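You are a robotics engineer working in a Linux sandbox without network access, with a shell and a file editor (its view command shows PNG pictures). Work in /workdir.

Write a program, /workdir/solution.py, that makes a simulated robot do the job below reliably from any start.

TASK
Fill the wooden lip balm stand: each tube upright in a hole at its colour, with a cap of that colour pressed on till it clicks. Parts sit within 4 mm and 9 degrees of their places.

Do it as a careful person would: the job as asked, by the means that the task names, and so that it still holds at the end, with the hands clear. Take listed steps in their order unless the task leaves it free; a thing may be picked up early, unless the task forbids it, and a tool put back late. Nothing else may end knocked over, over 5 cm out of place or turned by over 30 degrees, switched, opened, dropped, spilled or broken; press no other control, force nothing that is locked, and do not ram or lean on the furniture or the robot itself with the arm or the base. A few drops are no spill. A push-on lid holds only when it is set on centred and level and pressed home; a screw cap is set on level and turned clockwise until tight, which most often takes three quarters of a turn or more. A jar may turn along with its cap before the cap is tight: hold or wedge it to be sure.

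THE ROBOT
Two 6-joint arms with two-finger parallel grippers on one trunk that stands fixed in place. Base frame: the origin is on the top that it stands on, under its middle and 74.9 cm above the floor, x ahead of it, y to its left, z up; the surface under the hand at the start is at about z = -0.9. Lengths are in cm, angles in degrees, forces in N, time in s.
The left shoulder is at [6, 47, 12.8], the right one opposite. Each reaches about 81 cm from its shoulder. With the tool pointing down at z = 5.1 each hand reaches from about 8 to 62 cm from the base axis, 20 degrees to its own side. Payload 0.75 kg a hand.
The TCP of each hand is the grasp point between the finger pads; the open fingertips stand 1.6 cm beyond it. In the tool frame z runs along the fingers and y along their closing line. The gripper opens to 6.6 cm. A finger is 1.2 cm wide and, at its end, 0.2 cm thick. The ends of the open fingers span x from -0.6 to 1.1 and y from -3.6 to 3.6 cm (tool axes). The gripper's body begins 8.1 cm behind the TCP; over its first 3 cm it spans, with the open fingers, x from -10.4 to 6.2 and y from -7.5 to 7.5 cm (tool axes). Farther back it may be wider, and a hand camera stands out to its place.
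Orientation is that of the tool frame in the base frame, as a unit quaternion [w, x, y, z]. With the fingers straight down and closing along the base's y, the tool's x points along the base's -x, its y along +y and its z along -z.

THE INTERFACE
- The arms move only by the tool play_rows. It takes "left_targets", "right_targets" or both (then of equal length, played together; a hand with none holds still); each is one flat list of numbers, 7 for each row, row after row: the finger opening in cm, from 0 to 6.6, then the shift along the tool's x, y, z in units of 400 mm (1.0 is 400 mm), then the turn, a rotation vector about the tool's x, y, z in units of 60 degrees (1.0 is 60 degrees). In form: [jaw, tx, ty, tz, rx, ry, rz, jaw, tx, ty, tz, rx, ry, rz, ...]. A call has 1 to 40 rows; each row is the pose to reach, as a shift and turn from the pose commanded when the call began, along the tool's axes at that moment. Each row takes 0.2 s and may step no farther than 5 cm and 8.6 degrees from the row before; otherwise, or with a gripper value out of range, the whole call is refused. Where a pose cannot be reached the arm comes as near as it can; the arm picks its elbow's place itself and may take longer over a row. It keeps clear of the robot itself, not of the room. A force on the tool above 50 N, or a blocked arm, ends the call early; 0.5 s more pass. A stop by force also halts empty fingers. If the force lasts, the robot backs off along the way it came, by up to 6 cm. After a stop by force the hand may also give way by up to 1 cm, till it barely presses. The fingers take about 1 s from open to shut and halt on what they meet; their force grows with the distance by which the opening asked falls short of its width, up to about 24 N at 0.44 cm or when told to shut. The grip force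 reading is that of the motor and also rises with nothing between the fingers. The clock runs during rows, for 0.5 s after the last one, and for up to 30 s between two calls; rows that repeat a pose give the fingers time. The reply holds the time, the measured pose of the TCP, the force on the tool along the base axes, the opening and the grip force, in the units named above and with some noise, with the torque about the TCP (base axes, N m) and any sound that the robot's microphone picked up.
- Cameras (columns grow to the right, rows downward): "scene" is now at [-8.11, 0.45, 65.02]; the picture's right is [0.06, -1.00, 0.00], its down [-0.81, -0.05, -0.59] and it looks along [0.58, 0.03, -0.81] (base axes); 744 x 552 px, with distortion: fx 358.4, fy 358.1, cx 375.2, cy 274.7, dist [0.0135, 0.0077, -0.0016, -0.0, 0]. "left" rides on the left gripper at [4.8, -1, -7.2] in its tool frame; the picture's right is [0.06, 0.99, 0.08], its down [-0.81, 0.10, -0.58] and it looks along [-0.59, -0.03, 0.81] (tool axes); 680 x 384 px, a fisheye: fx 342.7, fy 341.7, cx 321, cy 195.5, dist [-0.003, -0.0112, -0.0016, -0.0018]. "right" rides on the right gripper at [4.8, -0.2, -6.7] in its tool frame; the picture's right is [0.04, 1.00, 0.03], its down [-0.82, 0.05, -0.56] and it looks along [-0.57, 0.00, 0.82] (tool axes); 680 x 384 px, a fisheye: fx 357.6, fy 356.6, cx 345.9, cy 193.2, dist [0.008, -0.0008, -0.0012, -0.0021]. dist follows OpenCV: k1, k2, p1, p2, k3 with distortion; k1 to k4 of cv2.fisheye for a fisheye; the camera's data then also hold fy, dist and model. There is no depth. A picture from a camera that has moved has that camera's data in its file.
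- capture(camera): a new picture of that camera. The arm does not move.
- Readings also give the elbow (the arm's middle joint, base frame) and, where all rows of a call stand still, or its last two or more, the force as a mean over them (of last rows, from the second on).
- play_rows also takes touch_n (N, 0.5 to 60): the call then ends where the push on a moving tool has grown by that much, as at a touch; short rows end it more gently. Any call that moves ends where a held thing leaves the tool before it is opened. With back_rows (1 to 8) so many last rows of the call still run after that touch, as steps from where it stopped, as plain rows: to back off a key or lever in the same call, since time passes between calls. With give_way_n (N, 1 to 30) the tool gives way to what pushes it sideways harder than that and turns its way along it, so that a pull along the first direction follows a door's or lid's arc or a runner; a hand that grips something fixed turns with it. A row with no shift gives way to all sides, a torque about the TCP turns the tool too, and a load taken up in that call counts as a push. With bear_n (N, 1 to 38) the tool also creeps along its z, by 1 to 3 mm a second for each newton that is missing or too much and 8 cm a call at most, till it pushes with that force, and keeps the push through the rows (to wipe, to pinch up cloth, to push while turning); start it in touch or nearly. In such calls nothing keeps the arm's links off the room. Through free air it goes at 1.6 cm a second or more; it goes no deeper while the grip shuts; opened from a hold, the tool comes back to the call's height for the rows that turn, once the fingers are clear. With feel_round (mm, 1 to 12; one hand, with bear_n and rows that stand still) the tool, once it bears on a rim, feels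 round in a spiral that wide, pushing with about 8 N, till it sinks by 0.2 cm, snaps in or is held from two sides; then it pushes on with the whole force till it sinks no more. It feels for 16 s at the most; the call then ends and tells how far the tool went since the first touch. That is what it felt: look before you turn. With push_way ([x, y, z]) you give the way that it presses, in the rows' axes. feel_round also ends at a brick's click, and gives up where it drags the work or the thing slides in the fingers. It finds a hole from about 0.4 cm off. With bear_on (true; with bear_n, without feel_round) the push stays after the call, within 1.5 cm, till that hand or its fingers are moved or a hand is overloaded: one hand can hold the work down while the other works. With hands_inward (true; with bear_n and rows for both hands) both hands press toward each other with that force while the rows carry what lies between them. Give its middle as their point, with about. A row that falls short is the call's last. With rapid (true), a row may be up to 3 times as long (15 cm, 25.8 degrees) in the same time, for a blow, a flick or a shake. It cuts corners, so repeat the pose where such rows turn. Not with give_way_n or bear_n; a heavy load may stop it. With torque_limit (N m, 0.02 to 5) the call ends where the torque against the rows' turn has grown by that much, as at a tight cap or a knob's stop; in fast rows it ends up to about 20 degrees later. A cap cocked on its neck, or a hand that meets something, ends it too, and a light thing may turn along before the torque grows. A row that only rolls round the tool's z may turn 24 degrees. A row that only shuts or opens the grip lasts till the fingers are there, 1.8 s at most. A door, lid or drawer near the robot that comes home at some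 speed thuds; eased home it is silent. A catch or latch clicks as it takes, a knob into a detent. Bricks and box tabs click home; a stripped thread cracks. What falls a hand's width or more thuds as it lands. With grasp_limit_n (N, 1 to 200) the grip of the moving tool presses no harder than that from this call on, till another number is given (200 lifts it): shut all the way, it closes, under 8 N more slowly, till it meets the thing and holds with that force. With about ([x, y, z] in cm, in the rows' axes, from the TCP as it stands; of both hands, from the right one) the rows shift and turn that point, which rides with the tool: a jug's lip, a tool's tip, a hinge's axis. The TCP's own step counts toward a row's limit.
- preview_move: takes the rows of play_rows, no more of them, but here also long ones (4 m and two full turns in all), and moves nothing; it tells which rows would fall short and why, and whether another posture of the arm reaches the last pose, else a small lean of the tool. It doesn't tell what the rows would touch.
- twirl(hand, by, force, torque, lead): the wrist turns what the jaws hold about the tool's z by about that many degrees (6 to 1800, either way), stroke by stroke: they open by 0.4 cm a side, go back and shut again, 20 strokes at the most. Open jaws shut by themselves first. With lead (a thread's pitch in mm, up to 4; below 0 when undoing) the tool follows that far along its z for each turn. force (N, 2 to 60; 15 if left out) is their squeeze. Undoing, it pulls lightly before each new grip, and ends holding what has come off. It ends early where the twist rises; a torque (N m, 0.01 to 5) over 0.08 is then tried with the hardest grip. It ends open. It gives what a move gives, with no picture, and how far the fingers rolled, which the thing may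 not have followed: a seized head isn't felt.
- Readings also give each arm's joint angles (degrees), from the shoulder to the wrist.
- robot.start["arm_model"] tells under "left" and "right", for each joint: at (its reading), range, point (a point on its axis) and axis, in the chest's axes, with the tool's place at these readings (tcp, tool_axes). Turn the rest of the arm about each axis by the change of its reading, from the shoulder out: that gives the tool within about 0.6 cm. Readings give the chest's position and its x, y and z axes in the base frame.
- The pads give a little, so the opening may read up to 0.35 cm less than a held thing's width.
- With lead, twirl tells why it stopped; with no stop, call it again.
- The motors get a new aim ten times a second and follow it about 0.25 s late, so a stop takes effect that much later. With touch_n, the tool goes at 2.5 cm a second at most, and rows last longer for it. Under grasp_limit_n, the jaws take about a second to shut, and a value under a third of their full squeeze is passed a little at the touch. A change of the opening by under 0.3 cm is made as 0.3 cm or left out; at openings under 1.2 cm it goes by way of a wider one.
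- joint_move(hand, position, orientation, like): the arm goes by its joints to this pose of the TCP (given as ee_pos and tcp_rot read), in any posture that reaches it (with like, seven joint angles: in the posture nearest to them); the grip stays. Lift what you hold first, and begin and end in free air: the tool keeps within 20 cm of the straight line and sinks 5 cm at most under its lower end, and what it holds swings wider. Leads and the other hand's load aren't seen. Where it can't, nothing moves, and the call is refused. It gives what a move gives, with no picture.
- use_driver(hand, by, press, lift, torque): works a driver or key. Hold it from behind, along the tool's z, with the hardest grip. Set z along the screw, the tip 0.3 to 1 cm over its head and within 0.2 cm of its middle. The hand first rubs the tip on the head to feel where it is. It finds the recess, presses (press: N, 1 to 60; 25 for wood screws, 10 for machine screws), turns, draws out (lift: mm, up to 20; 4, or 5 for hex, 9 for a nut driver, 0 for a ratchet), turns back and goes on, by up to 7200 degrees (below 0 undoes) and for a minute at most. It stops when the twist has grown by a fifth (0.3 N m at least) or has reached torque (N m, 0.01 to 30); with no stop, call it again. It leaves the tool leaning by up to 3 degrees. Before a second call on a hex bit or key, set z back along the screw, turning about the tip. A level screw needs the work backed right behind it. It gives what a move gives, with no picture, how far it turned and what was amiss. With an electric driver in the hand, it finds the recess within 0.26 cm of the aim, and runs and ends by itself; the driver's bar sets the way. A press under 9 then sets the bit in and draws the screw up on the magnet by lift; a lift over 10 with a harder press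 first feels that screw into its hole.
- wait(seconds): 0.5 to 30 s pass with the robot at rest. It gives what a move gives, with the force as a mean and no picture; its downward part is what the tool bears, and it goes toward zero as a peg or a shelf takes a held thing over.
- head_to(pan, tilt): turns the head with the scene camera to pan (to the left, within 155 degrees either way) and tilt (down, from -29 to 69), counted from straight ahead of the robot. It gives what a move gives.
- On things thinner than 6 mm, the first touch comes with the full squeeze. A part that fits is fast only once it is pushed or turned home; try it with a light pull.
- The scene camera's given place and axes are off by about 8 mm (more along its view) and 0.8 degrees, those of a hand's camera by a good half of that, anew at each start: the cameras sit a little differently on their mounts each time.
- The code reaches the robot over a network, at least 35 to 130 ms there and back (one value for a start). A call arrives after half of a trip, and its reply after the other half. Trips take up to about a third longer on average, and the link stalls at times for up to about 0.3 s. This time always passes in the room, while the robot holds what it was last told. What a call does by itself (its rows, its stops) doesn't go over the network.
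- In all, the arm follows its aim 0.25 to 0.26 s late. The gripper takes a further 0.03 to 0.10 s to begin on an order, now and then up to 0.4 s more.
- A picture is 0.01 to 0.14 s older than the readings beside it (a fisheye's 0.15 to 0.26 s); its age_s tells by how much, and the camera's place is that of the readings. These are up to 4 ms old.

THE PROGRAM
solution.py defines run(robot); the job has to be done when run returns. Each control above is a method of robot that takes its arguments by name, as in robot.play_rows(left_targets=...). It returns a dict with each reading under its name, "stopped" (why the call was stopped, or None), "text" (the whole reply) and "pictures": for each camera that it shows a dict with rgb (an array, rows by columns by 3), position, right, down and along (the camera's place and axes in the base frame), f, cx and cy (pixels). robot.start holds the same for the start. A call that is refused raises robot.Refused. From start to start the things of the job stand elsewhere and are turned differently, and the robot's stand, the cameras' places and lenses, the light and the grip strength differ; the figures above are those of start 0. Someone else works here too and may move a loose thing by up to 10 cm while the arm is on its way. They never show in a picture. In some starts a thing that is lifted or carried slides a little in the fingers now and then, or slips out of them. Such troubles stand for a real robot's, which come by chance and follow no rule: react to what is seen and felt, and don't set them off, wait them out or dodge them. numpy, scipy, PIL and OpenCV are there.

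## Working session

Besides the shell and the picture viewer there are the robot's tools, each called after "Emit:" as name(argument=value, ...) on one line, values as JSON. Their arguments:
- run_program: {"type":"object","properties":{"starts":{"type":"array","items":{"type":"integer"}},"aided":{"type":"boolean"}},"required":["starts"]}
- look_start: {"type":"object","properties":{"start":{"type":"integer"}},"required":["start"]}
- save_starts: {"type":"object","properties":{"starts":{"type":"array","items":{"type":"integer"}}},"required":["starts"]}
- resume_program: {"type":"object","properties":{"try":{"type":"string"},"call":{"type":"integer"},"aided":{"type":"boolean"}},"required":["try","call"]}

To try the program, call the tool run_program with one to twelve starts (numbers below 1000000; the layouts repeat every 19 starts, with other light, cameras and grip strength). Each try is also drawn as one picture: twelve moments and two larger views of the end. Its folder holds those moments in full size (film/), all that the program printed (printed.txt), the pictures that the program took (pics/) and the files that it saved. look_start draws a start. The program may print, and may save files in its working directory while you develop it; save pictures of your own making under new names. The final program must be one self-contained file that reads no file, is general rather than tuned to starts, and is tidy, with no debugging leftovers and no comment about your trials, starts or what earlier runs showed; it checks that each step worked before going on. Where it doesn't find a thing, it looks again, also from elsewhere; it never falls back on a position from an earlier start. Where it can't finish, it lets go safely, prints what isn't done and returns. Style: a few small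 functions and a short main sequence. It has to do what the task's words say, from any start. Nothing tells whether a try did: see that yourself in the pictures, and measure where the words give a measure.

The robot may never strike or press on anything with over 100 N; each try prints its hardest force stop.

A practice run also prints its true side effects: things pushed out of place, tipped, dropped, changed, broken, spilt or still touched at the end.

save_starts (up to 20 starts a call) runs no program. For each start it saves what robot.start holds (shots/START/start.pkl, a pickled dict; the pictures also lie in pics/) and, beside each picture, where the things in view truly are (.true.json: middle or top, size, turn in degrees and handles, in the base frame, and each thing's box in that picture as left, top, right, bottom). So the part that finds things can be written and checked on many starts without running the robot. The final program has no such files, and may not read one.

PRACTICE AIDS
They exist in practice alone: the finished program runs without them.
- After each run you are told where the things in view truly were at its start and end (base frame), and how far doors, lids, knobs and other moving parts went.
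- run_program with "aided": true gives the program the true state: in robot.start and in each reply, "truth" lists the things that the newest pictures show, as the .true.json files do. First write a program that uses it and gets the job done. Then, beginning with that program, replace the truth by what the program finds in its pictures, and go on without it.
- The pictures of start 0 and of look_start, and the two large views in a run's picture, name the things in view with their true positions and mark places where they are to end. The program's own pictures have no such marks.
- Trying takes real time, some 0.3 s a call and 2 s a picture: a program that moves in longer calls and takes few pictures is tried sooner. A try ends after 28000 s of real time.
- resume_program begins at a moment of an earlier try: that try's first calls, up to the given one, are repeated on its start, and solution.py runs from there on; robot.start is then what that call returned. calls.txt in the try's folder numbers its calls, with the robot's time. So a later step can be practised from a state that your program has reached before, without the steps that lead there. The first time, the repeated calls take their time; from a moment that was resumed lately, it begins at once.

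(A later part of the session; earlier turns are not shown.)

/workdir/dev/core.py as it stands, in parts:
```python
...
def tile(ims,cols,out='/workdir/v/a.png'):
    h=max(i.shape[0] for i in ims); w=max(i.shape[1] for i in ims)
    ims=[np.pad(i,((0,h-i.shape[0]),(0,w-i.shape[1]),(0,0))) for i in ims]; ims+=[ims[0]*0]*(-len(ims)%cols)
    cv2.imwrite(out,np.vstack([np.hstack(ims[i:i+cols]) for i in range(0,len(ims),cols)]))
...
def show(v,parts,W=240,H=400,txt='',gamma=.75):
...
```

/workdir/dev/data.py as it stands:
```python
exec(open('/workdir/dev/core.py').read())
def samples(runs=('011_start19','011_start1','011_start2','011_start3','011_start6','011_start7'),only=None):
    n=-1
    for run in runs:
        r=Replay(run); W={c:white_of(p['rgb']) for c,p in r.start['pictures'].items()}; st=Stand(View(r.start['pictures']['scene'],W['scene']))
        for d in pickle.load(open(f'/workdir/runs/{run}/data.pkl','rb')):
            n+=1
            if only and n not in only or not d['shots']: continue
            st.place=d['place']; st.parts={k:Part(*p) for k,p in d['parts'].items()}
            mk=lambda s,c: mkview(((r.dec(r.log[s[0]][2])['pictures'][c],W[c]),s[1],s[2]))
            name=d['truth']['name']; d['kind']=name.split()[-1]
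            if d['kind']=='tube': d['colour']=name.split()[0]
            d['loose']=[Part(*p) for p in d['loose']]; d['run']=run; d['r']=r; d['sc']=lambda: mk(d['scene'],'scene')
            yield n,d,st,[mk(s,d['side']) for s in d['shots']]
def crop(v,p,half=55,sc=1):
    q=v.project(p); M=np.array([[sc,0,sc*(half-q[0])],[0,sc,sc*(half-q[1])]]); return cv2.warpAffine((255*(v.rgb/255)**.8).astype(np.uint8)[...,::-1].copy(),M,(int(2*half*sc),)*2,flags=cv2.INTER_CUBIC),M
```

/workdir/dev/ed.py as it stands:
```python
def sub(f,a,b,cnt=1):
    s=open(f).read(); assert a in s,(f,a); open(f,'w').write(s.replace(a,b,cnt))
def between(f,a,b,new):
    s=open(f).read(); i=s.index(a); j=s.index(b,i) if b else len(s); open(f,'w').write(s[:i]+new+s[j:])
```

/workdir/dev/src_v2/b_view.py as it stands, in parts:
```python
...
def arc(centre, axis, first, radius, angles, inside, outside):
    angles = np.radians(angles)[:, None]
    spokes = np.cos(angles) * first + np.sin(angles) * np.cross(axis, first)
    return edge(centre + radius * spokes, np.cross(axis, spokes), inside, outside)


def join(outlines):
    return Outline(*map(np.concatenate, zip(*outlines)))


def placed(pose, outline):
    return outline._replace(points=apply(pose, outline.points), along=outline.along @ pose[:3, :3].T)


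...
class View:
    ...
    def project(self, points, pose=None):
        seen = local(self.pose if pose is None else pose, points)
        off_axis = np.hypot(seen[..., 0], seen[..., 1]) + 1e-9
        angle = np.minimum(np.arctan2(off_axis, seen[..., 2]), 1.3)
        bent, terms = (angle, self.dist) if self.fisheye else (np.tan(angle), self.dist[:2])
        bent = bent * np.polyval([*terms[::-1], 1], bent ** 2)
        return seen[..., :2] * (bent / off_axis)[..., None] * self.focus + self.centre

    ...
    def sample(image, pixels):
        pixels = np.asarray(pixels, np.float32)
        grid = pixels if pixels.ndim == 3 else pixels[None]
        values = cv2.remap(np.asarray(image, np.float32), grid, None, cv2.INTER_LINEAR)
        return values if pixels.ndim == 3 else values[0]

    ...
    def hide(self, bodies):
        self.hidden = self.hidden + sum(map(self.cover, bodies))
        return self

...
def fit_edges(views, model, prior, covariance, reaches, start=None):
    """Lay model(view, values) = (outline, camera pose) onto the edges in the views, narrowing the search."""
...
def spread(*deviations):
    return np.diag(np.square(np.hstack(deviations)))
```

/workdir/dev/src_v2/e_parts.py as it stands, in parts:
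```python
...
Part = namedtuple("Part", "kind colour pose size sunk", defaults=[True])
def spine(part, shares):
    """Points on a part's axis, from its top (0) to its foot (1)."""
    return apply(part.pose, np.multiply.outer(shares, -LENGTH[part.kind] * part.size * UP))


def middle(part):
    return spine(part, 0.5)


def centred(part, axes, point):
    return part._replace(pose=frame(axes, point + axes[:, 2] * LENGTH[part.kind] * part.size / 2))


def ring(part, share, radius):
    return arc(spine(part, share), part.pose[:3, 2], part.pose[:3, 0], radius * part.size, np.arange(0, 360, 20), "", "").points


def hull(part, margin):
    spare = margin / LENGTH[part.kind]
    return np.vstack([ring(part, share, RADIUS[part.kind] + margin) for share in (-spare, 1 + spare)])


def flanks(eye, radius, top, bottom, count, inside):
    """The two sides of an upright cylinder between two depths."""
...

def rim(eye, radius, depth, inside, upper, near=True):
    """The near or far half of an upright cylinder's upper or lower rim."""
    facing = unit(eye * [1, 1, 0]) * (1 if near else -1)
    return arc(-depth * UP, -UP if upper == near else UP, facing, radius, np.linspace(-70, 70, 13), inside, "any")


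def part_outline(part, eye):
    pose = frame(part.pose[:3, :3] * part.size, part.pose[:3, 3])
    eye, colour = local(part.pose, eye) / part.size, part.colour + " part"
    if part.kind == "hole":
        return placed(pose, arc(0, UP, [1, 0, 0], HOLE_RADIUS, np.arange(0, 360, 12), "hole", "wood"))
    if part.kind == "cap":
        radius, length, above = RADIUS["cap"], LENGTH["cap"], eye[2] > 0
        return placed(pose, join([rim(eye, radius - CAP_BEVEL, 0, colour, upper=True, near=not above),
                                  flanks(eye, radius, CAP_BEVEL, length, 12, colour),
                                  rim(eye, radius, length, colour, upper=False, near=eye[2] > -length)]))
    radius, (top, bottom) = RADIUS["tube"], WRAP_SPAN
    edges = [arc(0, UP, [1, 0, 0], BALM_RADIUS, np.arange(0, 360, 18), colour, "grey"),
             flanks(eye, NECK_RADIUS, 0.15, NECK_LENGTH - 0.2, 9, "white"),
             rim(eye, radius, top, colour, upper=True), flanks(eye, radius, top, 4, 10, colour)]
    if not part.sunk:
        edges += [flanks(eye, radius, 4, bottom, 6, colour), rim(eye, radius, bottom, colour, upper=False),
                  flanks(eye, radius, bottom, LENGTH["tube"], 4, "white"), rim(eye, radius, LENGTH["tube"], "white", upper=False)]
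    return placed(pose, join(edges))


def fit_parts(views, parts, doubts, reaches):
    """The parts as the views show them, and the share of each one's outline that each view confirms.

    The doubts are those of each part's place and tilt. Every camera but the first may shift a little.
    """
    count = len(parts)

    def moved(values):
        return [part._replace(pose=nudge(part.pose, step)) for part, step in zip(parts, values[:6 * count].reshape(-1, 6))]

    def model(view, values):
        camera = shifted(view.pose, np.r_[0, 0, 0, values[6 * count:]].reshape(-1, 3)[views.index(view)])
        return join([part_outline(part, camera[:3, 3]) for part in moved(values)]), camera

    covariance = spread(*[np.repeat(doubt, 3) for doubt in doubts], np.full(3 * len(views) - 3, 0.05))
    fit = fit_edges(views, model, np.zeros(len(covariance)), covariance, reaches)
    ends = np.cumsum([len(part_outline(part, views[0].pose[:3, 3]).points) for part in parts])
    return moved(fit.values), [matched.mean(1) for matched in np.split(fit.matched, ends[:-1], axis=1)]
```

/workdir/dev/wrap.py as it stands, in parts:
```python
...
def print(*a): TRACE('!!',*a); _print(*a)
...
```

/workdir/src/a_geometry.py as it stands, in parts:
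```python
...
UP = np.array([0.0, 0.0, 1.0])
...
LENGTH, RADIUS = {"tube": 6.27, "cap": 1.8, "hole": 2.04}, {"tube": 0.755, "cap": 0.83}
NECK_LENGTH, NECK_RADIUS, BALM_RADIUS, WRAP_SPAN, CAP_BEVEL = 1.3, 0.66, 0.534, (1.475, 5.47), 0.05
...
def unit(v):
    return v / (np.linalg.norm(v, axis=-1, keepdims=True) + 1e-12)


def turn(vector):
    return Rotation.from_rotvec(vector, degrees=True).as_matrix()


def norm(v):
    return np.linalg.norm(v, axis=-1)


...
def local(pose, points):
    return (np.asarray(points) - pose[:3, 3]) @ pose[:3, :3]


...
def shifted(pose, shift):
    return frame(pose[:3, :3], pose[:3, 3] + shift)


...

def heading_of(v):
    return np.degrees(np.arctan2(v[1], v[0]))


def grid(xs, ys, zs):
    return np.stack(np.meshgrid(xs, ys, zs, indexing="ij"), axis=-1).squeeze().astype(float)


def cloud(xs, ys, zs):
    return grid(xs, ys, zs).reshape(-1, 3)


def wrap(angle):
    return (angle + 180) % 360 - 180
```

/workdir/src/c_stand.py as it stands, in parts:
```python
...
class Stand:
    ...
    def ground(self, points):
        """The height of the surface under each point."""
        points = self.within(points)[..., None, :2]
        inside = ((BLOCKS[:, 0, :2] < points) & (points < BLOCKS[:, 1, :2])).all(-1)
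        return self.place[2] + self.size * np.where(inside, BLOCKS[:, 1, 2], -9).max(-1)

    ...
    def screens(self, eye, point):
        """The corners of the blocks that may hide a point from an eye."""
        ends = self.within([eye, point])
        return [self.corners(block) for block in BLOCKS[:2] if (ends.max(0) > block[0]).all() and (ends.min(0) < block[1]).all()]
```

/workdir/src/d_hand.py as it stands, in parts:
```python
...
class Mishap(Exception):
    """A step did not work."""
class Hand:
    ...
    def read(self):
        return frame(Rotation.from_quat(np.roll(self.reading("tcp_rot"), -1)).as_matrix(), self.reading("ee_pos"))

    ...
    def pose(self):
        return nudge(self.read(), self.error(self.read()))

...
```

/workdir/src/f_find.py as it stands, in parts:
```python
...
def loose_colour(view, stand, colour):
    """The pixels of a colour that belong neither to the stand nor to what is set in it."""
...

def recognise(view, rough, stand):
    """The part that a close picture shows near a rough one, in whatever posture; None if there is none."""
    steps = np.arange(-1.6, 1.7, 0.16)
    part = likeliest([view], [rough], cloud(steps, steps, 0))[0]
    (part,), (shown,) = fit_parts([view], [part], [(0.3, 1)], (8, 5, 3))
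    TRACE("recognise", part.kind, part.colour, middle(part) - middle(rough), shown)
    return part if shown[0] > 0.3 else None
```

View /workdir/start0/pics/000_scene.png

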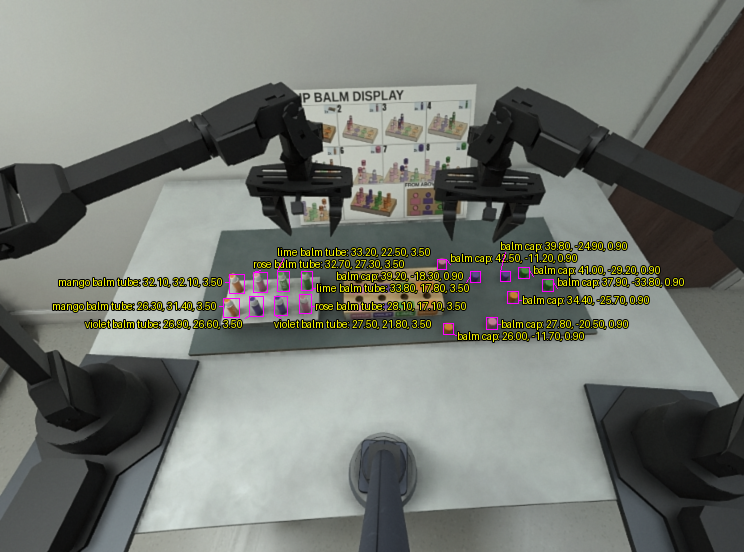

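View /workdir/v/a.png

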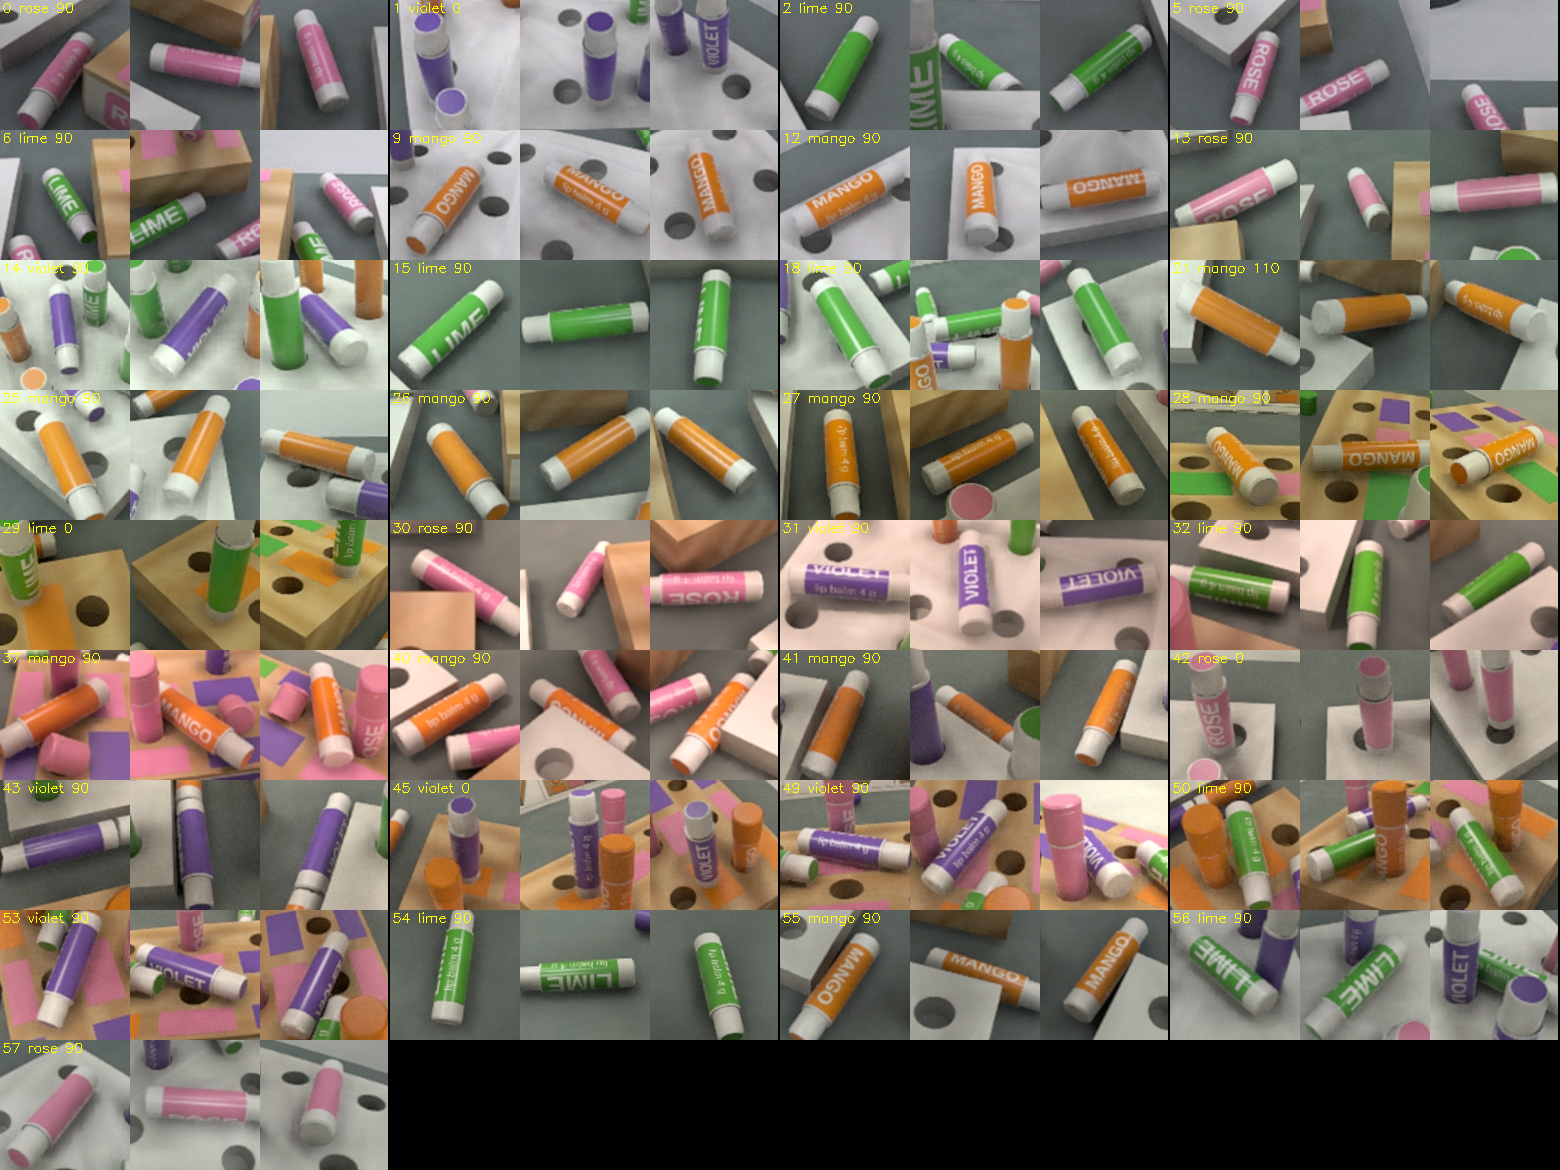

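View /workdir/v/b.png

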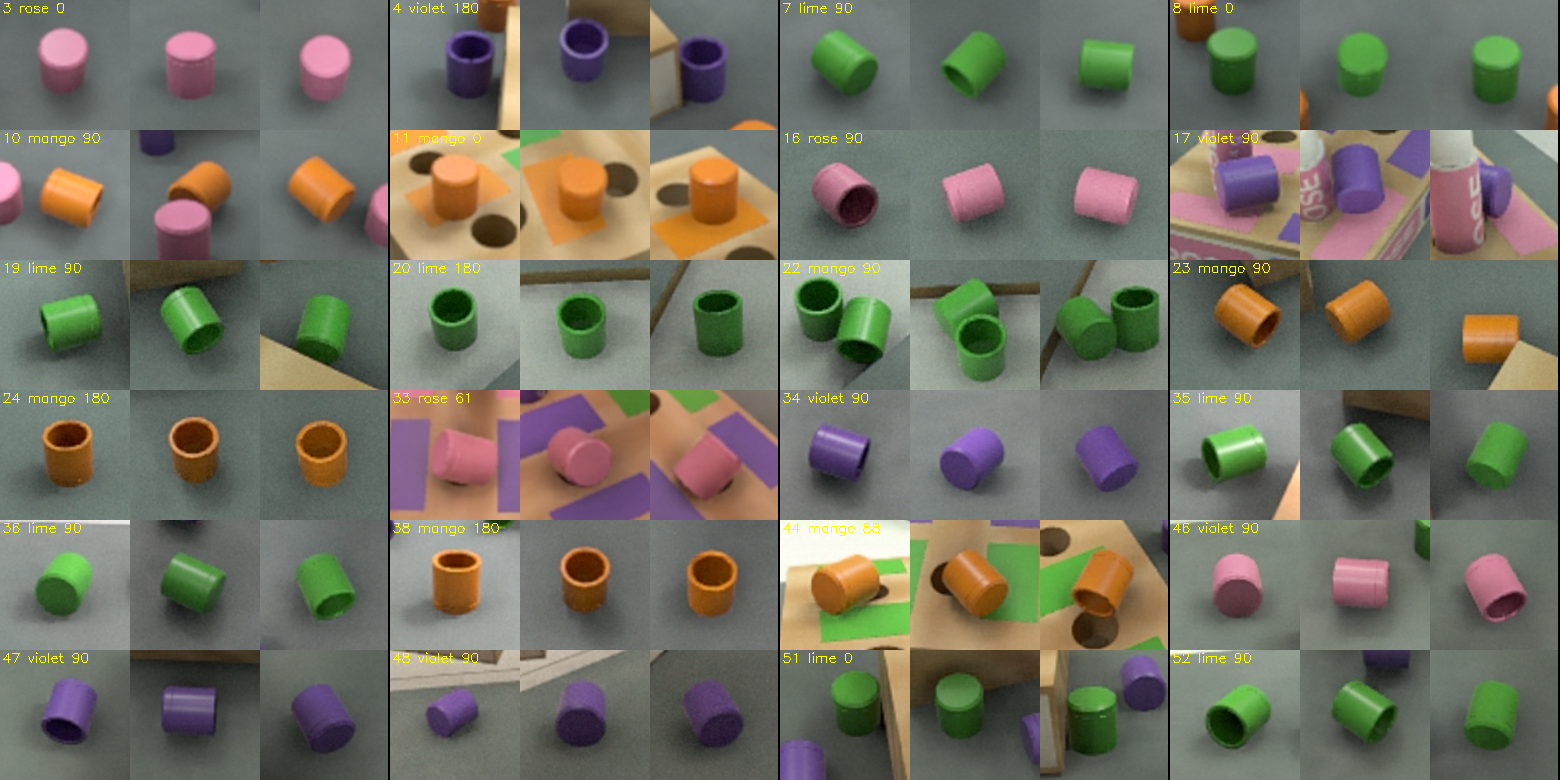

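```bash
cd /workdir && cat > /tmp/ed1.py <<'EOF'
exec(open('dev/ed.py').read())
f='src/e_parts.py'
sub(f,'''def rim(eye, radius, depth, inside, upper, near=True):''','''def rim(eye, radius, depth, inside, upper, near=True, count=13):''')
sub(f,'np.linspace(-70, 70, 13)','np.linspace(-70, 70, count)')
sub(f,'''    edges = [arc(0, UP, [1, 0, 0], BALM_RADIUS, np.arange(0, 360, 18), colour, "grey"),
''','''    edges = [arc(0, UP, [1, 0, 0], BALM_RADIUS, np.arange(0, 360, 18), colour, "grey") if unit(eye)[2] > 0.2 else
             rim(eye, NECK_RADIUS, 0, "white", upper=True, near=eye[2] < 0, count=20),
''')
sub(f,'''        edges += [flanks(eye, radius, 4, bottom, 6, colour), rim(eye, radius, bottom, colour, upper=False),
                  flanks(eye, radius, bottom, LENGTH["tube"], 4, "white"), rim(eye, radius, LENGTH["tube"], "white", upper=False)]''',
'''        edges += [flanks(eye, radius, 4, bottom, 6, colour), rim(eye, radius, bottom, colour, upper=False),
                  flanks(eye, radius, bottom, length, 4, "white"), rim(eye, radius, length, "white", upper=False, near=eye[2] > -length)]''')
sub(f,'''    eye, colour = local(part.pose, eye) / part.size, part.colour + " part"''','''    eye, colour, length = local(part.pose, eye) / part.size, part.colour + " part", LENGTH[part.kind]''')
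sub(f,'''        radius, length, above = RADIUS["cap"], LENGTH["cap"], eye[2] > 0
        return placed(pose, join([rim(eye, radius - CAP_BEVEL, 0, colour, upper=True, near=not above),''','''        radius = RADIUS["cap"]
        return placed(pose, join([rim(eye, radius - CAP_BEVEL, 0, colour, upper=True, near=eye[2] < 0),''')
EOF
python3 /tmp/ed1.py; cat > dev/t20.py <<'EOF'
exec(open('/workdir/dev/data.py').read())
def lump(views,point,colour,stand):
    steps=np.arange(-4.5,4.6,0.25); points=cloud(steps,steps,steps)+point+1.0*UP
    solid=(points[:,2]>stand.ground(points))*1.0
    for v in views:
        mask=cv2.morphologyEx(v.masks[colour+' part'],cv2.MORPH_CLOSE,np.ones((7,7)))
        sure=cv2.morphologyEx(loose_colour(v,stand,colour),cv2.MORPH_CLOSE,np.ones((7,7)))
        m=np.maximum(sure,0.55*np.maximum(mask,v.hidden>0))
        solid*=v.sample(m,v.project(points).reshape(len(steps),-1,2)).ravel()
    dens=ndimage.gaussian_filter(solid.reshape((len(steps),)*3),1.6)
    peak=(dens.ravel()*np.exp(-(norm(points-point)/7)**2)).argmax()
    lab=ndimage.label(dens>0.55*dens.ravel()[peak])[0].ravel(); P=points[lab==lab[peak]]
    w,U=np.linalg.eigh(np.cov(P.T)); return P.mean(0),U[:,2],np.sqrt(w),dens.ravel()[peak]
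def prep(V,st,point,colour):
    for v in V:
        eye=v.pose[:3,3]; v.hide(st.screens(eye,point)+[hull(p,.1) for p in st.parts.values() if norm((middle(p)-eye)[:2])<norm((point-eye)[:2])])
if __name__=='__main__':
  for n,d,st,V in samples():
    prep(V,st,d['point'],d['colour']); t0=time.time(); c,ax,w,pk=lump(V,d['point'],d['colour'],st); t=d['truth']
    print(n,d['kind'],d['colour'],t['tilt'],t['yaw'],'err',c-t['centre'],'ax',round(heading_of(ax)),round(ax[2],2),w,round(pk,2),round(time.time()-t0,2))
EOF
python3 dev/t20.py
```

```text
0 tube rose 90 -67.0 err [0.05 0.21 0.38] ax -156 0.03 [0.34 0.41 0.81] 0.9 0.04
1 tube violet 0 135.0 err [-0.21  0.11 -1.03] ax -169 1.0 [0.32 0.35 0.76] 0.82 0.03
2 tube lime 90 131.0 err [-0.31  0.08  0.39] ax -141 0.07 [0.36 0.42 0.85] 0.92 0.04
3 cap rose 0 -152.0 err [-0.37  0.1   0.41] ax -164 1.0 [0.37 0.38 0.5 ] 0.91 0.04
4 cap violet 180 128.0 err [-0.4   0.05  0.28] ax -93 0.99 [0.33 0.38 0.47] 0.76 0.04
5 tube rose 90 119.0 err [-0.01  0.14  0.38] ax -152 -0.09 [0.36 0.49 0.81] 0.92 0.04
6 tube lime 90 119.0 err [0.27 0.26 0.4 ] ax -158 -0.09 [0.37 0.49 0.75] 0.89 0.04
7 cap lime 90 86.0 err [-0.44  0.05  0.38] ax 170 0.05 [0.39 0.41 0.47] 0.94 0.04
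8 cap lime 0 48.0 err [-0.32  0.07  0.36] ax 98 1.0 [0.4  0.41 0.48] 0.93 0.04
9 tube mango 90 171.0 err [0.13 0.35 0.43] ax 81 -0.03 [0.33 0.45 0.82] 0.87 0.04
10 cap mango 90 -49.0 err [0.   0.31 0.56] ax -134 0.64 [0.32 0.36 0.48] 0.85 0.04
11 cap mango 0 -25.0 err [0.25 0.14 0.49] ax 170 0.36 [0.39 0.53 1.05] 0.39 0.04
12 tube mango 90 -83.0 err [0.06 0.09 0.31] ax -174 0.1 [0.33 0.41 0.86] 0.89 0.04
13 tube rose 90 -74.0 err [ 0.45 -0.04  0.41] ax -167 0.17 [0.32 0.4  0.78] 0.88 0.04
14 tube violet 90 -23.0 err [ 0.32 -0.06  0.47] ax -115 -0.12 [0.3  0.4  0.73] 0.83 0.04
15 tube lime 90 -94.0 err [-0.11 -0.08  0.46] ax 178 -0.06 [0.34 0.44 0.9 ] 0.91 0.04
16 cap rose 90 -102.0 err [ 0.95 -0.19  0.26] ax 166 0.2 [0.36 0.4  0.45] 0.92 0.04
17 cap violet 90 37.0 err [ 0.46 -0.41  0.28] ax 136 0.02 [0.34 0.4  0.56] 0.32 0.04
18 tube lime 90 -5.0 err [0.29 0.2  0.39] ax 86 -0.0 [0.33 0.44 0.77] 0.89 0.04
19 cap lime 90 13.0 err [ 0.68 -0.26  0.33] ax 113 -0.06 [0.38 0.43 0.47] 0.92 0.04
20 cap lime 180 122.0 err [ 0.79 -0.43  0.33] ax 85 0.99 [0.34 0.42 0.49] 0.9 0.04
21 tube mango 110 -50.0 err [ 0.34 -0.35  0.14] ax -113 -0.51 [0.35 0.39 0.82] 0.89 0.04
22 cap mango 90 -148.0 err [4.52 3.72 5.37] ax -115 0.99 [0.12 0.2  0.34] 0.12 0.04
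23 cap mango 90 113.0 err [ 0.68 -0.1   0.31] ax 29 -0.21 [0.37 0.43 0.44] 0.91 0.04
24 cap mango 180 84.0 err [ 0.74 -0.11  0.35] ax 153 -0.98 [0.35 0.39 0.5 ] 0.91 0.04
25 tube mango 90 -30.0 err [ 0.35 -0.14  0.24] ax -119 -0.02 [0.35 0.41 0.79] 0.91 0.04
26 tube mango 90 -64.0 err [ 0.73 -0.09  0.36] ax -156 0.01 [0.35 0.42 0.79] 0.9 0.04
27 tube mango 90 98.0 err [ 0.56 -1.3   0.21] ax -171 -0.0 [0.34 0.43 0.78] 0.89 0.04
28 tube mango 90 -67.0 err [ 0.2  -1.08  0.42] ax -157 0.08 [0.35 0.5  0.68] 0.63 0.04
29 tube lime 0 54.0 err [ 0.27 -1.32 -0.82] ax -53 0.99 [0.27 0.32 0.72] 0.71 0.04
30 tube rose 90 -125.0 err [-0.07 -0.98  0.1 ] ax 150 0.12 [0.31 0.36 0.93] 0.77 0.04
31 tube violet 90 -76.0 err [ 0.31 -1.19 -0.11] ax -167 0.06 [0.32 0.38 0.9 ] 0.86 0.04
32 tube lime 90 -84.0 err [ 0.44 -1.13  0.28] ax -175 0.08 [0.38 0.52 0.83] 0.94 0.04
33 cap rose 61 -90.0 err [-0.05 -1.24  0.03] ax 177 0.18 [0.35 0.37 0.46] 0.87 0.04
34 cap violet 90 -100.0 err [-0.15 -1.22 -0.02] ax 168 0.04 [0.36 0.41 0.47] 0.92 0.04
35 cap lime 90 47.0 err [-0.06 -1.21 -0.04] ax 137 -0.03 [0.38 0.42 0.52] 0.93 0.04
36 cap lime 90 73.0 err [-0.17 -1.17 -0.03] ax 156 -0.14 [0.38 0.42 0.5 ] 0.94 0.04
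37 tube mango 90 127.0 err [ 0.1  -1.39  0.12] ax -151 -0.05 [0.25 0.35 0.94] 0.54 0.05
38 cap mango 180 137.0 err [-0.11 -1.28  0.03] ax -36 0.99 [0.36 0.41 0.5 ] 0.92 0.05
40 tube mango 90 -91.0 err [-0.28 -1.53  0.19] ax -179 -0.02 [0.27 0.39 0.9 ] 0.69 0.04
41 tube mango 90 90.0 err [ 0.25 -0.54 -0.24] ax -178 0.02 [0.33 0.48 0.85] 0.83 0.04
42 tube rose 0 12.0 err [ 0.49 -0.37 -1.82] ax 152 1.0 [0.32 0.34 0.83] 0.84 0.04
43 tube violet 90 94.0 err [ 0.83 -0.51 -0.37] ax -176 -0.01 [0.34 0.46 0.87] 0.9 0.04
44 cap mango 88 39.0 err [ 0.37 -0.36 -0.67] ax 142 -0.21 [0.38 0.42 0.66] 0.93 0.05
45 tube violet 0 163.0 err [ 0.61 -0.49 -1.59] ax 133 0.99 [0.27 0.32 0.79] 0.62 0.04
46 cap violet 90 -88.0 err [ 0.67 -0.44  0.41] ax 90 -0.03 [2.67 2.67 2.67] 0.0 0.04
47 cap violet 90 94.0 err [ 0.52 -0.37 -0.47] ax 179 -0.41 [0.37 0.45 0.48] 0.93 0.04
48 cap violet 90 -130.0 err [ 0.57 -0.5  -0.46] ax 146 0.26 [0.36 0.44 0.71] 0.93 0.04
49 tube violet 90 156.0 err [ 0.3  -0.67 -0.48] ax -114 -0.07 [0.31 0.4  0.71] 0.51 0.04
50 tube lime 90 -21.0 err [ 0.84 -0.02 -0.45] ax -115 0.08 [0.26 0.34 0.9 ] 0.6 0.04
51 cap lime 0 -18.0 err [ 0.55 -0.56 -0.74] ax -106 0.98 [0.31 0.42 0.44] 0.76 0.04
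52 cap lime 90 -121.0 err [ 0.6  -0.34 -0.56] ax 148 -0.04 [0.39 0.41 0.54] 0.93 0.04
53 tube violet 90 150.0 err [ 0.82  0.23 -0.38] ax -120 -0.11 [0.28 0.39 0.91] 0.8 0.04
54 tube lime 90 80.0 err [ 0.86 -0.48 -0.37] ax 171 0.06 [0.36 0.47 0.92] 0.93 0.04
55 tube mango 90 87.0 err [ 1.57 -0.05  0.28] ax 179 -0.05 [0.32 0.51 0.94] 0.8 0.04
56 tube lime 90 38.0 err [ 1.64 -0.77 -0.09] ax 113 0.1 [0.32 0.37 0.44] 0.81 0.04
57 tube rose 90 -74.0 err [1.31 0.07 0.15] ax -161 -0.14 [0.32 0.4  0.75] 0.87 0.04
```

```bash
cd /workdir && cat > /tmp/ed2.py <<'EOF'
exec(open('dev/ed.py').read())
f='src/a_geometry.py'
sub(f,'''def heading_of(v):''','''def axes_along(axis):
    """Axes whose z is this axis and whose y is level."""
    return turn(heading_of(axis) * UP) @ turn([0, tilt_of(axis), 0])


def tilt_of(v):
    return np.degrees(np.arctan2(norm(v[:2]), v[2]))


def heading_of(v):''')
f='src/e_parts.py'
between(f,'def fit_parts','',
'''# A part as found, and for each view the share of its outline that is confirmed; the evidence sums this up over the views.
Match = namedtuple("Match", "part shown share evidence")


def judge(part, views, matched):
    """White edges may have white behind them, so only the coloured ones count against a part where they are missing."""
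    outlines = [part_outline(part, view.pose[:3, 3]) for view in views]
    due = matched | [(outline.inside != "white") & (view.sample(view.hidden == 0, view.project(outline.points)) == 1)
                     for view, outline in zip(views, outlines)]
    return Match(part, matched.mean(1), matched.sum() / (due.sum() + 5), 2 * matched.sum() - due.sum())


def fit_parts(views, parts, doubts, reaches, drift=0.05):
    """Match parts to the views. The doubts are those of each one's place and tilt; all cameras but the first may drift."""
    count = len(parts)

    def moved(values):
        return [centred(part, turn(step[3:]) @ part.pose[:3, :3], middle(part) + step[:3])
                for part, step in zip(parts, values[:6 * count].reshape(-1, 6))]

    def model(view, values):
        camera = shifted(view.pose, np.r_[0, 0, 0, values[6 * count:]].reshape(-1, 3)[views.index(view)])
        return join([part_outline(part, camera[:3, 3]) for part in moved(values)]), camera

    covariance = spread(*[np.repeat(doubt, 3) for doubt in doubts], np.full(3 * len(views) - 3, drift))
    fit = fit_edges(views, model, np.zeros(len(covariance)), covariance, reaches)
    ends = np.cumsum([len(part_outline(part, views[0].pose[:3, 3]).points) for part in parts])
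    return [judge(part, views, matched) for part, matched in zip(moved(fit.values), np.split(fit.matched, ends[:-1], axis=1))]


''')
f='src/f_find.py'
between(f,'def recognise','',
'''def find_lump(views, rough, stand):
    """The middle and the long axis of the lump of a colour that all views agree on near a rough part."""
    steps = np.arange(-4.5, 4.6, 0.25)
    points = grid(steps, steps, steps + 1) + middle(rough)
    solid = points[..., 2] > stand.ground(points)
    for view in views:
        sure, maybe = [cv2.morphologyEx(mask, cv2.MORPH_CLOSE, np.ones((7, 7))) for mask in
                       (loose_colour(view, stand, rough.colour), view.masks[rough.colour + " part"] + view.hidden)]
        pixels = view.project(points).reshape(len(steps), -1, 2)
        solid = solid * view.sample(np.maximum(sure, 0.55 * (maybe > 0)), pixels).reshape(solid.shape)
    density = ndimage.gaussian_filter(solid, 1.6)
    peak = (density * np.exp(-(norm(points - middle(rough)) / 7) ** 2)).argmax()
    if density.flat[peak] < 0.2:
        raise Mishap("the part is gone")
    lumps = ndimage.label(density > 0.55 * density.flat[peak])[0]
    lump = points[lumps == lumps.flat[peak]]
    return points.reshape(-1, 3)[peak], lump.mean(0), np.linalg.eigh(np.cov(lump.T))[1][:, 2]


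def hollowness(cap, views):
    """How much darker than its rim the mouth of a cap looks, in the views that face it."""
    total = 0
    for view in views:
        rings = view.project([ring(cap, 1, radius) for radius in (0.75, 0.5)])
        brim, inside = view.sample(view.tones[..., 2], rings)
        facing = -unit(view.pose[:3, 3] - spine(cap, 1)) @ cap.pose[:3, 2]
        TRACE("hollow", round(facing, 2), (brim - inside).mean())
        total += max(facing - 0.2, 0) * np.mean((brim - inside - 0.08) * (view.sample(view.hidden, rings).sum(0) == 0))
    return total


def recognise(views, rough, stand):
    """The part that close views from several sides show near a rough one, in whatever posture."""
    for view in views:
        eye, point = view.pose[:3, 3], middle(rough)
        nearer = [part for part in stand.parts.values() if norm((middle(part) - eye)[:2]) < norm((point - eye)[:2])]
        view.hide(stand.screens(eye, point) + [hull(part, 0.1) for part in nearer])
    peak, centre, axis = find_lump(views, rough, stand)
    tube, cap = rough._replace(kind="tube", sunk=False), rough._replace(kind="cap")
    guesses = [centred(tube, axes_along(way), centre + slide * way) for way in (axis, -axis) for slide in (-0.4, 0.35, 1.1)]
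    guesses += [centred(cap, axes_along(way), peak) for way in [UP] + [turn(h * UP)[:, 0] for h in range(0, 180, 30)]]
    guesses += [rough, centred(tube._replace(sunk=True), np.eye(3), np.r_[centre[:2], middle(rough)[2]])]
    matches = [fit_parts(views, [guess], [(0.5, 15)], (14, 9, 6, 4, 3), drift=0.12)[0] for guess in guesses]
    best = max(matches, key=lambda match: match.evidence)
    TRACE("recognise", best.part.kind, best.part.colour, middle(best.part) - middle(rough), best.share, [m.evidence for m in matches])
    if best.share < 0.6:
        raise Mishap("the part cannot be made out")
    if best.part.kind == "tube":
        return best.part
    ways = [centred(cap, axes_along(way * best.part.pose[:3, 2]), middle(best.part)) for way in (1, -1)]
    return max(ways, key=lambda part: hollowness(part, views))


''')
EOF
python3 /tmp/ed2.py; cat > dev/t21.py <<'EOF'
exec(open('/workdir/dev/data.py').read())
L=[]
def TRACE(*a): L.append(a)
ims={'tube':[],'cap':[]}; R={}
for n,d,st,V in samples(only=[int(a) for a in sys.argv[1:]]):
    col={22:'lime',46:'rose'}.get(n,d['colour']); t=d['truth']; t0=time.time(); L.clear()
    rough=centred(Part('cap',col,None,st.size),np.eye(3),d['point'])
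    try: p=recognise(V,rough,st)
    except Mishap as m: print(n,d['kind'],m,L); continue
    r=[a for a in L if a[0]=='recognise'][0]; R[n]=tuple(p)
    print(n,d['kind'],'' if p.kind==d['kind'] else 'WRONG',t['tilt'],round(tilt_of(p.pose[:3,2])),round(wrap(heading_of(p.pose[:3,2])-t['yaw'])),'h',round(middle(p)[2]-st.ground(middle(p)),2),round(r[4],2),np.array(r[5]),[(float(a[1]),round(float(a[2]),2)) for a in L if a[0]=='hollow' and a[1]>.2],round(time.time()-t0,1))
    row=[]
    for v in V:
        im=show(v,[p],130,130,str(n)); row.append(im)
    ims[d['kind']].append(np.hstack(row))
if ims['tube']: tile(ims['tube'],4)
if ims['cap']: tile(ims['cap'],4,'/workdir/v/b.png')
if len(sys.argv)==1: pickle.dump(R,open('/workdir/dev/recog.pkl','wb'))
EOF
python3 dev/t21.py
```

```text
0 tube  90 91 -91 h 0.69 0.94 [293 295 229  46 147  55 -50  11   3   5 -71 -86 -35 -62 -83] [] 2.2
1 tube  0 0 24 h 3.27 0.8 [ -20  176  175  123  118   76  -24  -60  -34  -56  -64  -68  -60 -116  -15] [] 2.2
2 tube  90 90 -91 h 0.69 0.95 [ 105  151  151  266  268  270  -70  -18  -18  -28  -30  -40  -66  -70 -107] [] 2.2
3 cap  0 0 28 h 0.85 0.95 [-74 -85 -79 -12  -8 -19 142 -14 -16  -6   2   2 -12 146   5] [(0.83, -0.14), (0.52, -0.13), (0.84, -0.11)] 2.3
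4 cap  180 179 87 h 0.7 0.7 [-72 -71 -92 -21 -15 -13  58   1  -2 -39 -22   5   1  60 -26] [(0.66, 0.39), (0.82, 0.61), (0.66, 0.36)] 2.3
5 tube  90 91 89 h 0.66 0.92 [ 283  283  283   87  149  148   -2   -4   -4   -2  -56  -22  -70 -110 -126] [] 2.3
6 tube  90 91 90 h 0.69 0.96 [ 318  318  317   99  166  106  -16    2   10   24  -22   -8  -12 -100 -153] [] 2.2
7 cap  90 92 90 h 0.82 0.94 [ -78 -126 -104  -86 -124  -79   26  140  140  -44  -16   48  134   26  -96] [(0.35, 0.11), (0.52, 0.15)] 2.2
8 cap  0 1 165 h 0.83 0.96 [-87 -92 -86 -16 -32 -31 148 -36 -30   0 -12  -8 -44 148 -84] [(0.66, -0.13), (0.85, -0.08), (0.66, -0.14)] 2.2
9 tube  90 90 89 h 0.91 0.89 [ 54 134   6 189 191 -27 -46 -48   4 -38  -8 -22 -40 -46 -65] [] 2.2
10 cap  90 93 93 h 0.85 0.85 [-87 -95 -86 -48 -21 -40 -16 104 110 106 114 -18 -44 -20 -53] [(0.73, 0.14), (0.32, 0.0)] 2.2
11 cap  0 1 -22 h 0.92 0.93 [-61 -73 -59 -51 -57 -61 138  36 -54 -18 -18 -14  48 138 -24] [(0.64, -0.11), (0.83, -0.08), (0.5, -0.07)] 2.2
12 tube  90 89 90 h 0.87 0.88 [-13 114 114 188 191  26 -44   8  -2 -34 -36 -66   0 -52 -45] [] 2.2
13 tube  90 90 90 h 0.73 0.93 [  61   83  139  269  269   82  -60   28   28    0  -98  -88   26  -70 -102] [] 2.2
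14 tube  90 90 -89 h 0.88 0.79 [144 146 -21  70  67  71 -52 -78 -34 -26 -28 -78 -78 -58 -28] [] 2.3
15 tube  90 90 91 h 0.78 0.98 [ 78 176  69 163 316 311 -38 -44 -54 -74 -86 -74 -30 -34 -92] [] 2.3
16 cap  90 90 -90 h 0.81 0.94 [-66 -59 -41 -60 -68 -83  24 134 134 -44 -46 110 140  24 -93] [(0.75, 0.6)] 2.2
17 cap  90 90 92 h 0.83 0.95 [-109  -91  -56  -47  -69  -35   19  -36  -37  -18   36  116  118   18  -40] [(0.55, -0.01), (0.35, -0.02)] 2.2
18 tube  90 91 -89 h 0.88 0.86 [ 90 119 116  38 211 215 -42 -90 -50 -12  -6  -4 -86 -58 -34] [] 2.1
19 cap  90 88 91 h 0.83 0.94 [-56 -61 -17 -39 -95 -51  40 -30 -32 127 127 127 129  40 -65] [(0.45, 0.21), (0.5, 0.31)] 2.3
20 cap  180 177 -4 h 0.84 0.79 [-90 -74 -73  -6 -38 -45  96 -36 -14 -50   6  -6  -6  92 -25] [(0.84, 0.84), (0.8, 0.66), (0.46, 0.64)] 2.3
21 tube  110 111 -63 h 1.53 0.95 [257 253 143 167 166 166 -12 -46 -44 -10  -4 -62 -78  -9 -88] [] 2.4
22 cap  90 90 -89 h 0.82 0.86 [-87 -86 -90 -85 -83 -78  30  -2  -8 -22 114 112 116  22 -57] [(0.48, 0.46), (0.24, 0.04), (0.77, 0.04)] 2.4
23 cap  90 89 91 h 0.82 0.92 [-56 -95 -62 -87 -83 -81  29 121 121 125 -32 -15  49  38 -89] [(0.27, 0.02), (0.34, 0.23)] 2.3
24 cap  180 180 -89 h 0.71 0.75 [  4 -34 -20 -86 -93 -58  82   2   6   2 -32   0 -44  80 -19] [(0.62, 0.52), (0.82, 0.63), (0.83, 0.23)] 2.3
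25 tube  90 91 -89 h 0.79 0.93 [ 252  252  255  140  141  139  -22 -100    6    2    8  -50  -86  -28  -81] [] 2.2
26 tube  90 90 -89 h 0.65 0.97 [303 301 300 174 173  16   4  40 -12  -4 -76 -64 -70 -10 -78] [] 2.3
27 tube  90 91 91 h 0.64 0.96 [322 322 249  72 172  49 -20  10   4 -44 -30 -36  20   0 -60] [] 2.2
28 tube  90 90 90 h 0.78 0.87 [ 67 146 127 163 246   6 -48  -8  -2   4  12 -18  -4 -38 -72] [] 2.2
29 tube  0 0 121 h 3.1 0.86 [ -91  240  240  119  119  -27  -32  -52  -66  -76  -38  -40  -54 -124  -61] [] 2.2
30 tube  90 90 89 h 0.65 0.92 [ 71 120  10  71 280 280  -7  13 -49 -25 -11  11  25 -10 -83] [] 2.2
31 tube  90 91 89 h 0.86 0.88 [ -7 117 115 185 185  34 -60 -26 -50 -54 -54 -60 -50 -60 -81] [] 2.2
32 tube  90 91 -90 h 0.71 0.92 [246 245 247  41 120 -20 -36  -5 -14 -21 -33 -41 -39 -42 -72] [] 2.1
33 cap  61 61 -92 h 0.5 0.92 [-62 -96 -58 -76 -65 -75  14 136  30 -26 -50 -10  -2   8 -97] [(0.35, -0.01), (0.85, 0.01)] 2.1
34 cap  90 91 91 h 0.84 0.95 [ -80 -128  -77  -32  -83  -55   -2  138  144  -48   -2  144  138    4  -69] [(0.73, 0.14), (0.44, 0.12)] 2.2
35 cap  90 87 89 h 0.78 0.91 [ -75 -120  -69  -71 -103 -115   38  128  -30  -10   12  130  132   38  -75] [(0.28, 0.33), (0.37, 0.23), (0.52, 0.05)] 2.2
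36 cap  90 91 90 h 0.83 0.97 [-71 -22 -58 -53 -46 -75  46 150 130 -36 -50 136 146  46 -72] [(0.47, 0.25), (0.83, 0.17)] 2.2
37 tube  90 91 90 h 0.71 0.84 [209 208   1   1  93  91 -34 -16 -14 -12 -54 -54 -48 -52 -83] [] 2.2
38 cap  180 171 -163 h 0.86 0.75 [ -89 -102  -70  -25  -27  -19   84   18  -18    4   -2   12    8   84  -19] [(0.3, 0.42), (0.76, 0.12), (0.89, 0.08)] 2.3
40 tube  90 90 90 h 0.69 0.96 [ 43 126  62 263 261 263 -16  15  23  -1  -5 -28  21 -16 -74] [] 2.2
41 tube  90 90 -90 h 0.76 0.93 [ 30 100 101 241 237 237 -12 -14  10 -75 -34 -50   3 -15 -41] [] 2.3
42 tube  0 1 -176 h 3.44 0.82 [ -65  195  193  120  124   60    8  -56  -44  -58  -66  -82  -66 -114   -8] [] 2.2
43 tube  90 91 90 h 0.7 0.96 [ 47 266 266  58 140 132 -32 -13 -12 -72 -59 -73 -13 -32 -68] [] 2.3
44 cap  88 86 -83 h 0.87 0.94 [-26 -41 -15 -82 -76 -80  40 142   8  22 118 118 122  40 -47] [(0.42, 0.06), (0.63, 0.07), (0.51, 0.0)] 2.2
45 tube  0 0 -11 h 3.35 0.82 [ 26 189 191  49  74  46  24  -8 -16 -35 -25 -65 -26 -38 118] [] 2.3
46 cap  90 89 -89 h 0.78 0.95 [-26 -36 -38 -87 -49 -31  10 142 142 -60 -48 -58 144  14 -84] [(0.86, 0.19), (0.52, 0.27)] 2.3
47 cap  90 88 91 h 0.8 0.93 [ -72  -66  -50  -68 -110  -90   36  116  138    2  -28  -48  136   34  -69] [(0.52, 0.11), (0.51, 0.32)] 2.3
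48 cap  90 88 89 h 0.9 0.91 [-71 -52 -53 -14  20  -1  12 128 -54   0  16 132 132  14 -31] [(0.56, 0.05), (0.83, 0.11), (0.7, 0.07)] 2.3
49 tube  90 91 90 h 0.82 0.88 [205 204  28 -10  63  80 -24   5 -29   5   4 -52  -8 -16 -82] [] 2.4
50 tube  90 91 -90 h 0.75 0.88 [236 238 238  80  77  13 -47 -52 -20 -20 -25 -53 -46 -41 -61] [] 2.3
51 cap  0 0 -99 h 0.87 0.95 [ -79 -107  -75  -35  -50  -29  144   34   44  -10   -2   -2   48  142  -14] [(0.75, -0.13), (0.77, -0.17), (0.46, -0.13)] 2.2
52 cap  90 89 -90 h 0.76 0.95 [ -86  -85  -74  -98 -101 -104   -2  144  -42  -34  -52  142  146    0  -46] [(0.72, 0.66), (0.34, 0.21), (0.53, 0.09)] 2.3
53 tube  90 91 90 h 0.78 0.91 [-55 276 275 111 152 -63 -24 -36 -18  -8  -8 -56 -70 -64 -78] [] 2.3
54 tube  90 90 91 h 0.74 0.89 [266 266 266  54 136  27  -6 -12 -10 -90 -16  -8  10  -6   9] [] 2.2
55 tube  90 91 90 h 0.72 0.97 [131 296 -14  52 134 -17   9  20  18  -3   6 -24  26  11 -55] [] 2.2
56 tube  90 90 91 h 0.92 0.71 [-28 108 107  63 -68 -40 -42 -36 -48 -52 -52 -34 -38 -34 -74] [] 2.2
57 tube  90 91 -89 h 0.87 0.86 [ 202  202   29    6  121  118  -60  -36  -36  -44  -86  -74  -40  -74 -103] [] 2.3
```

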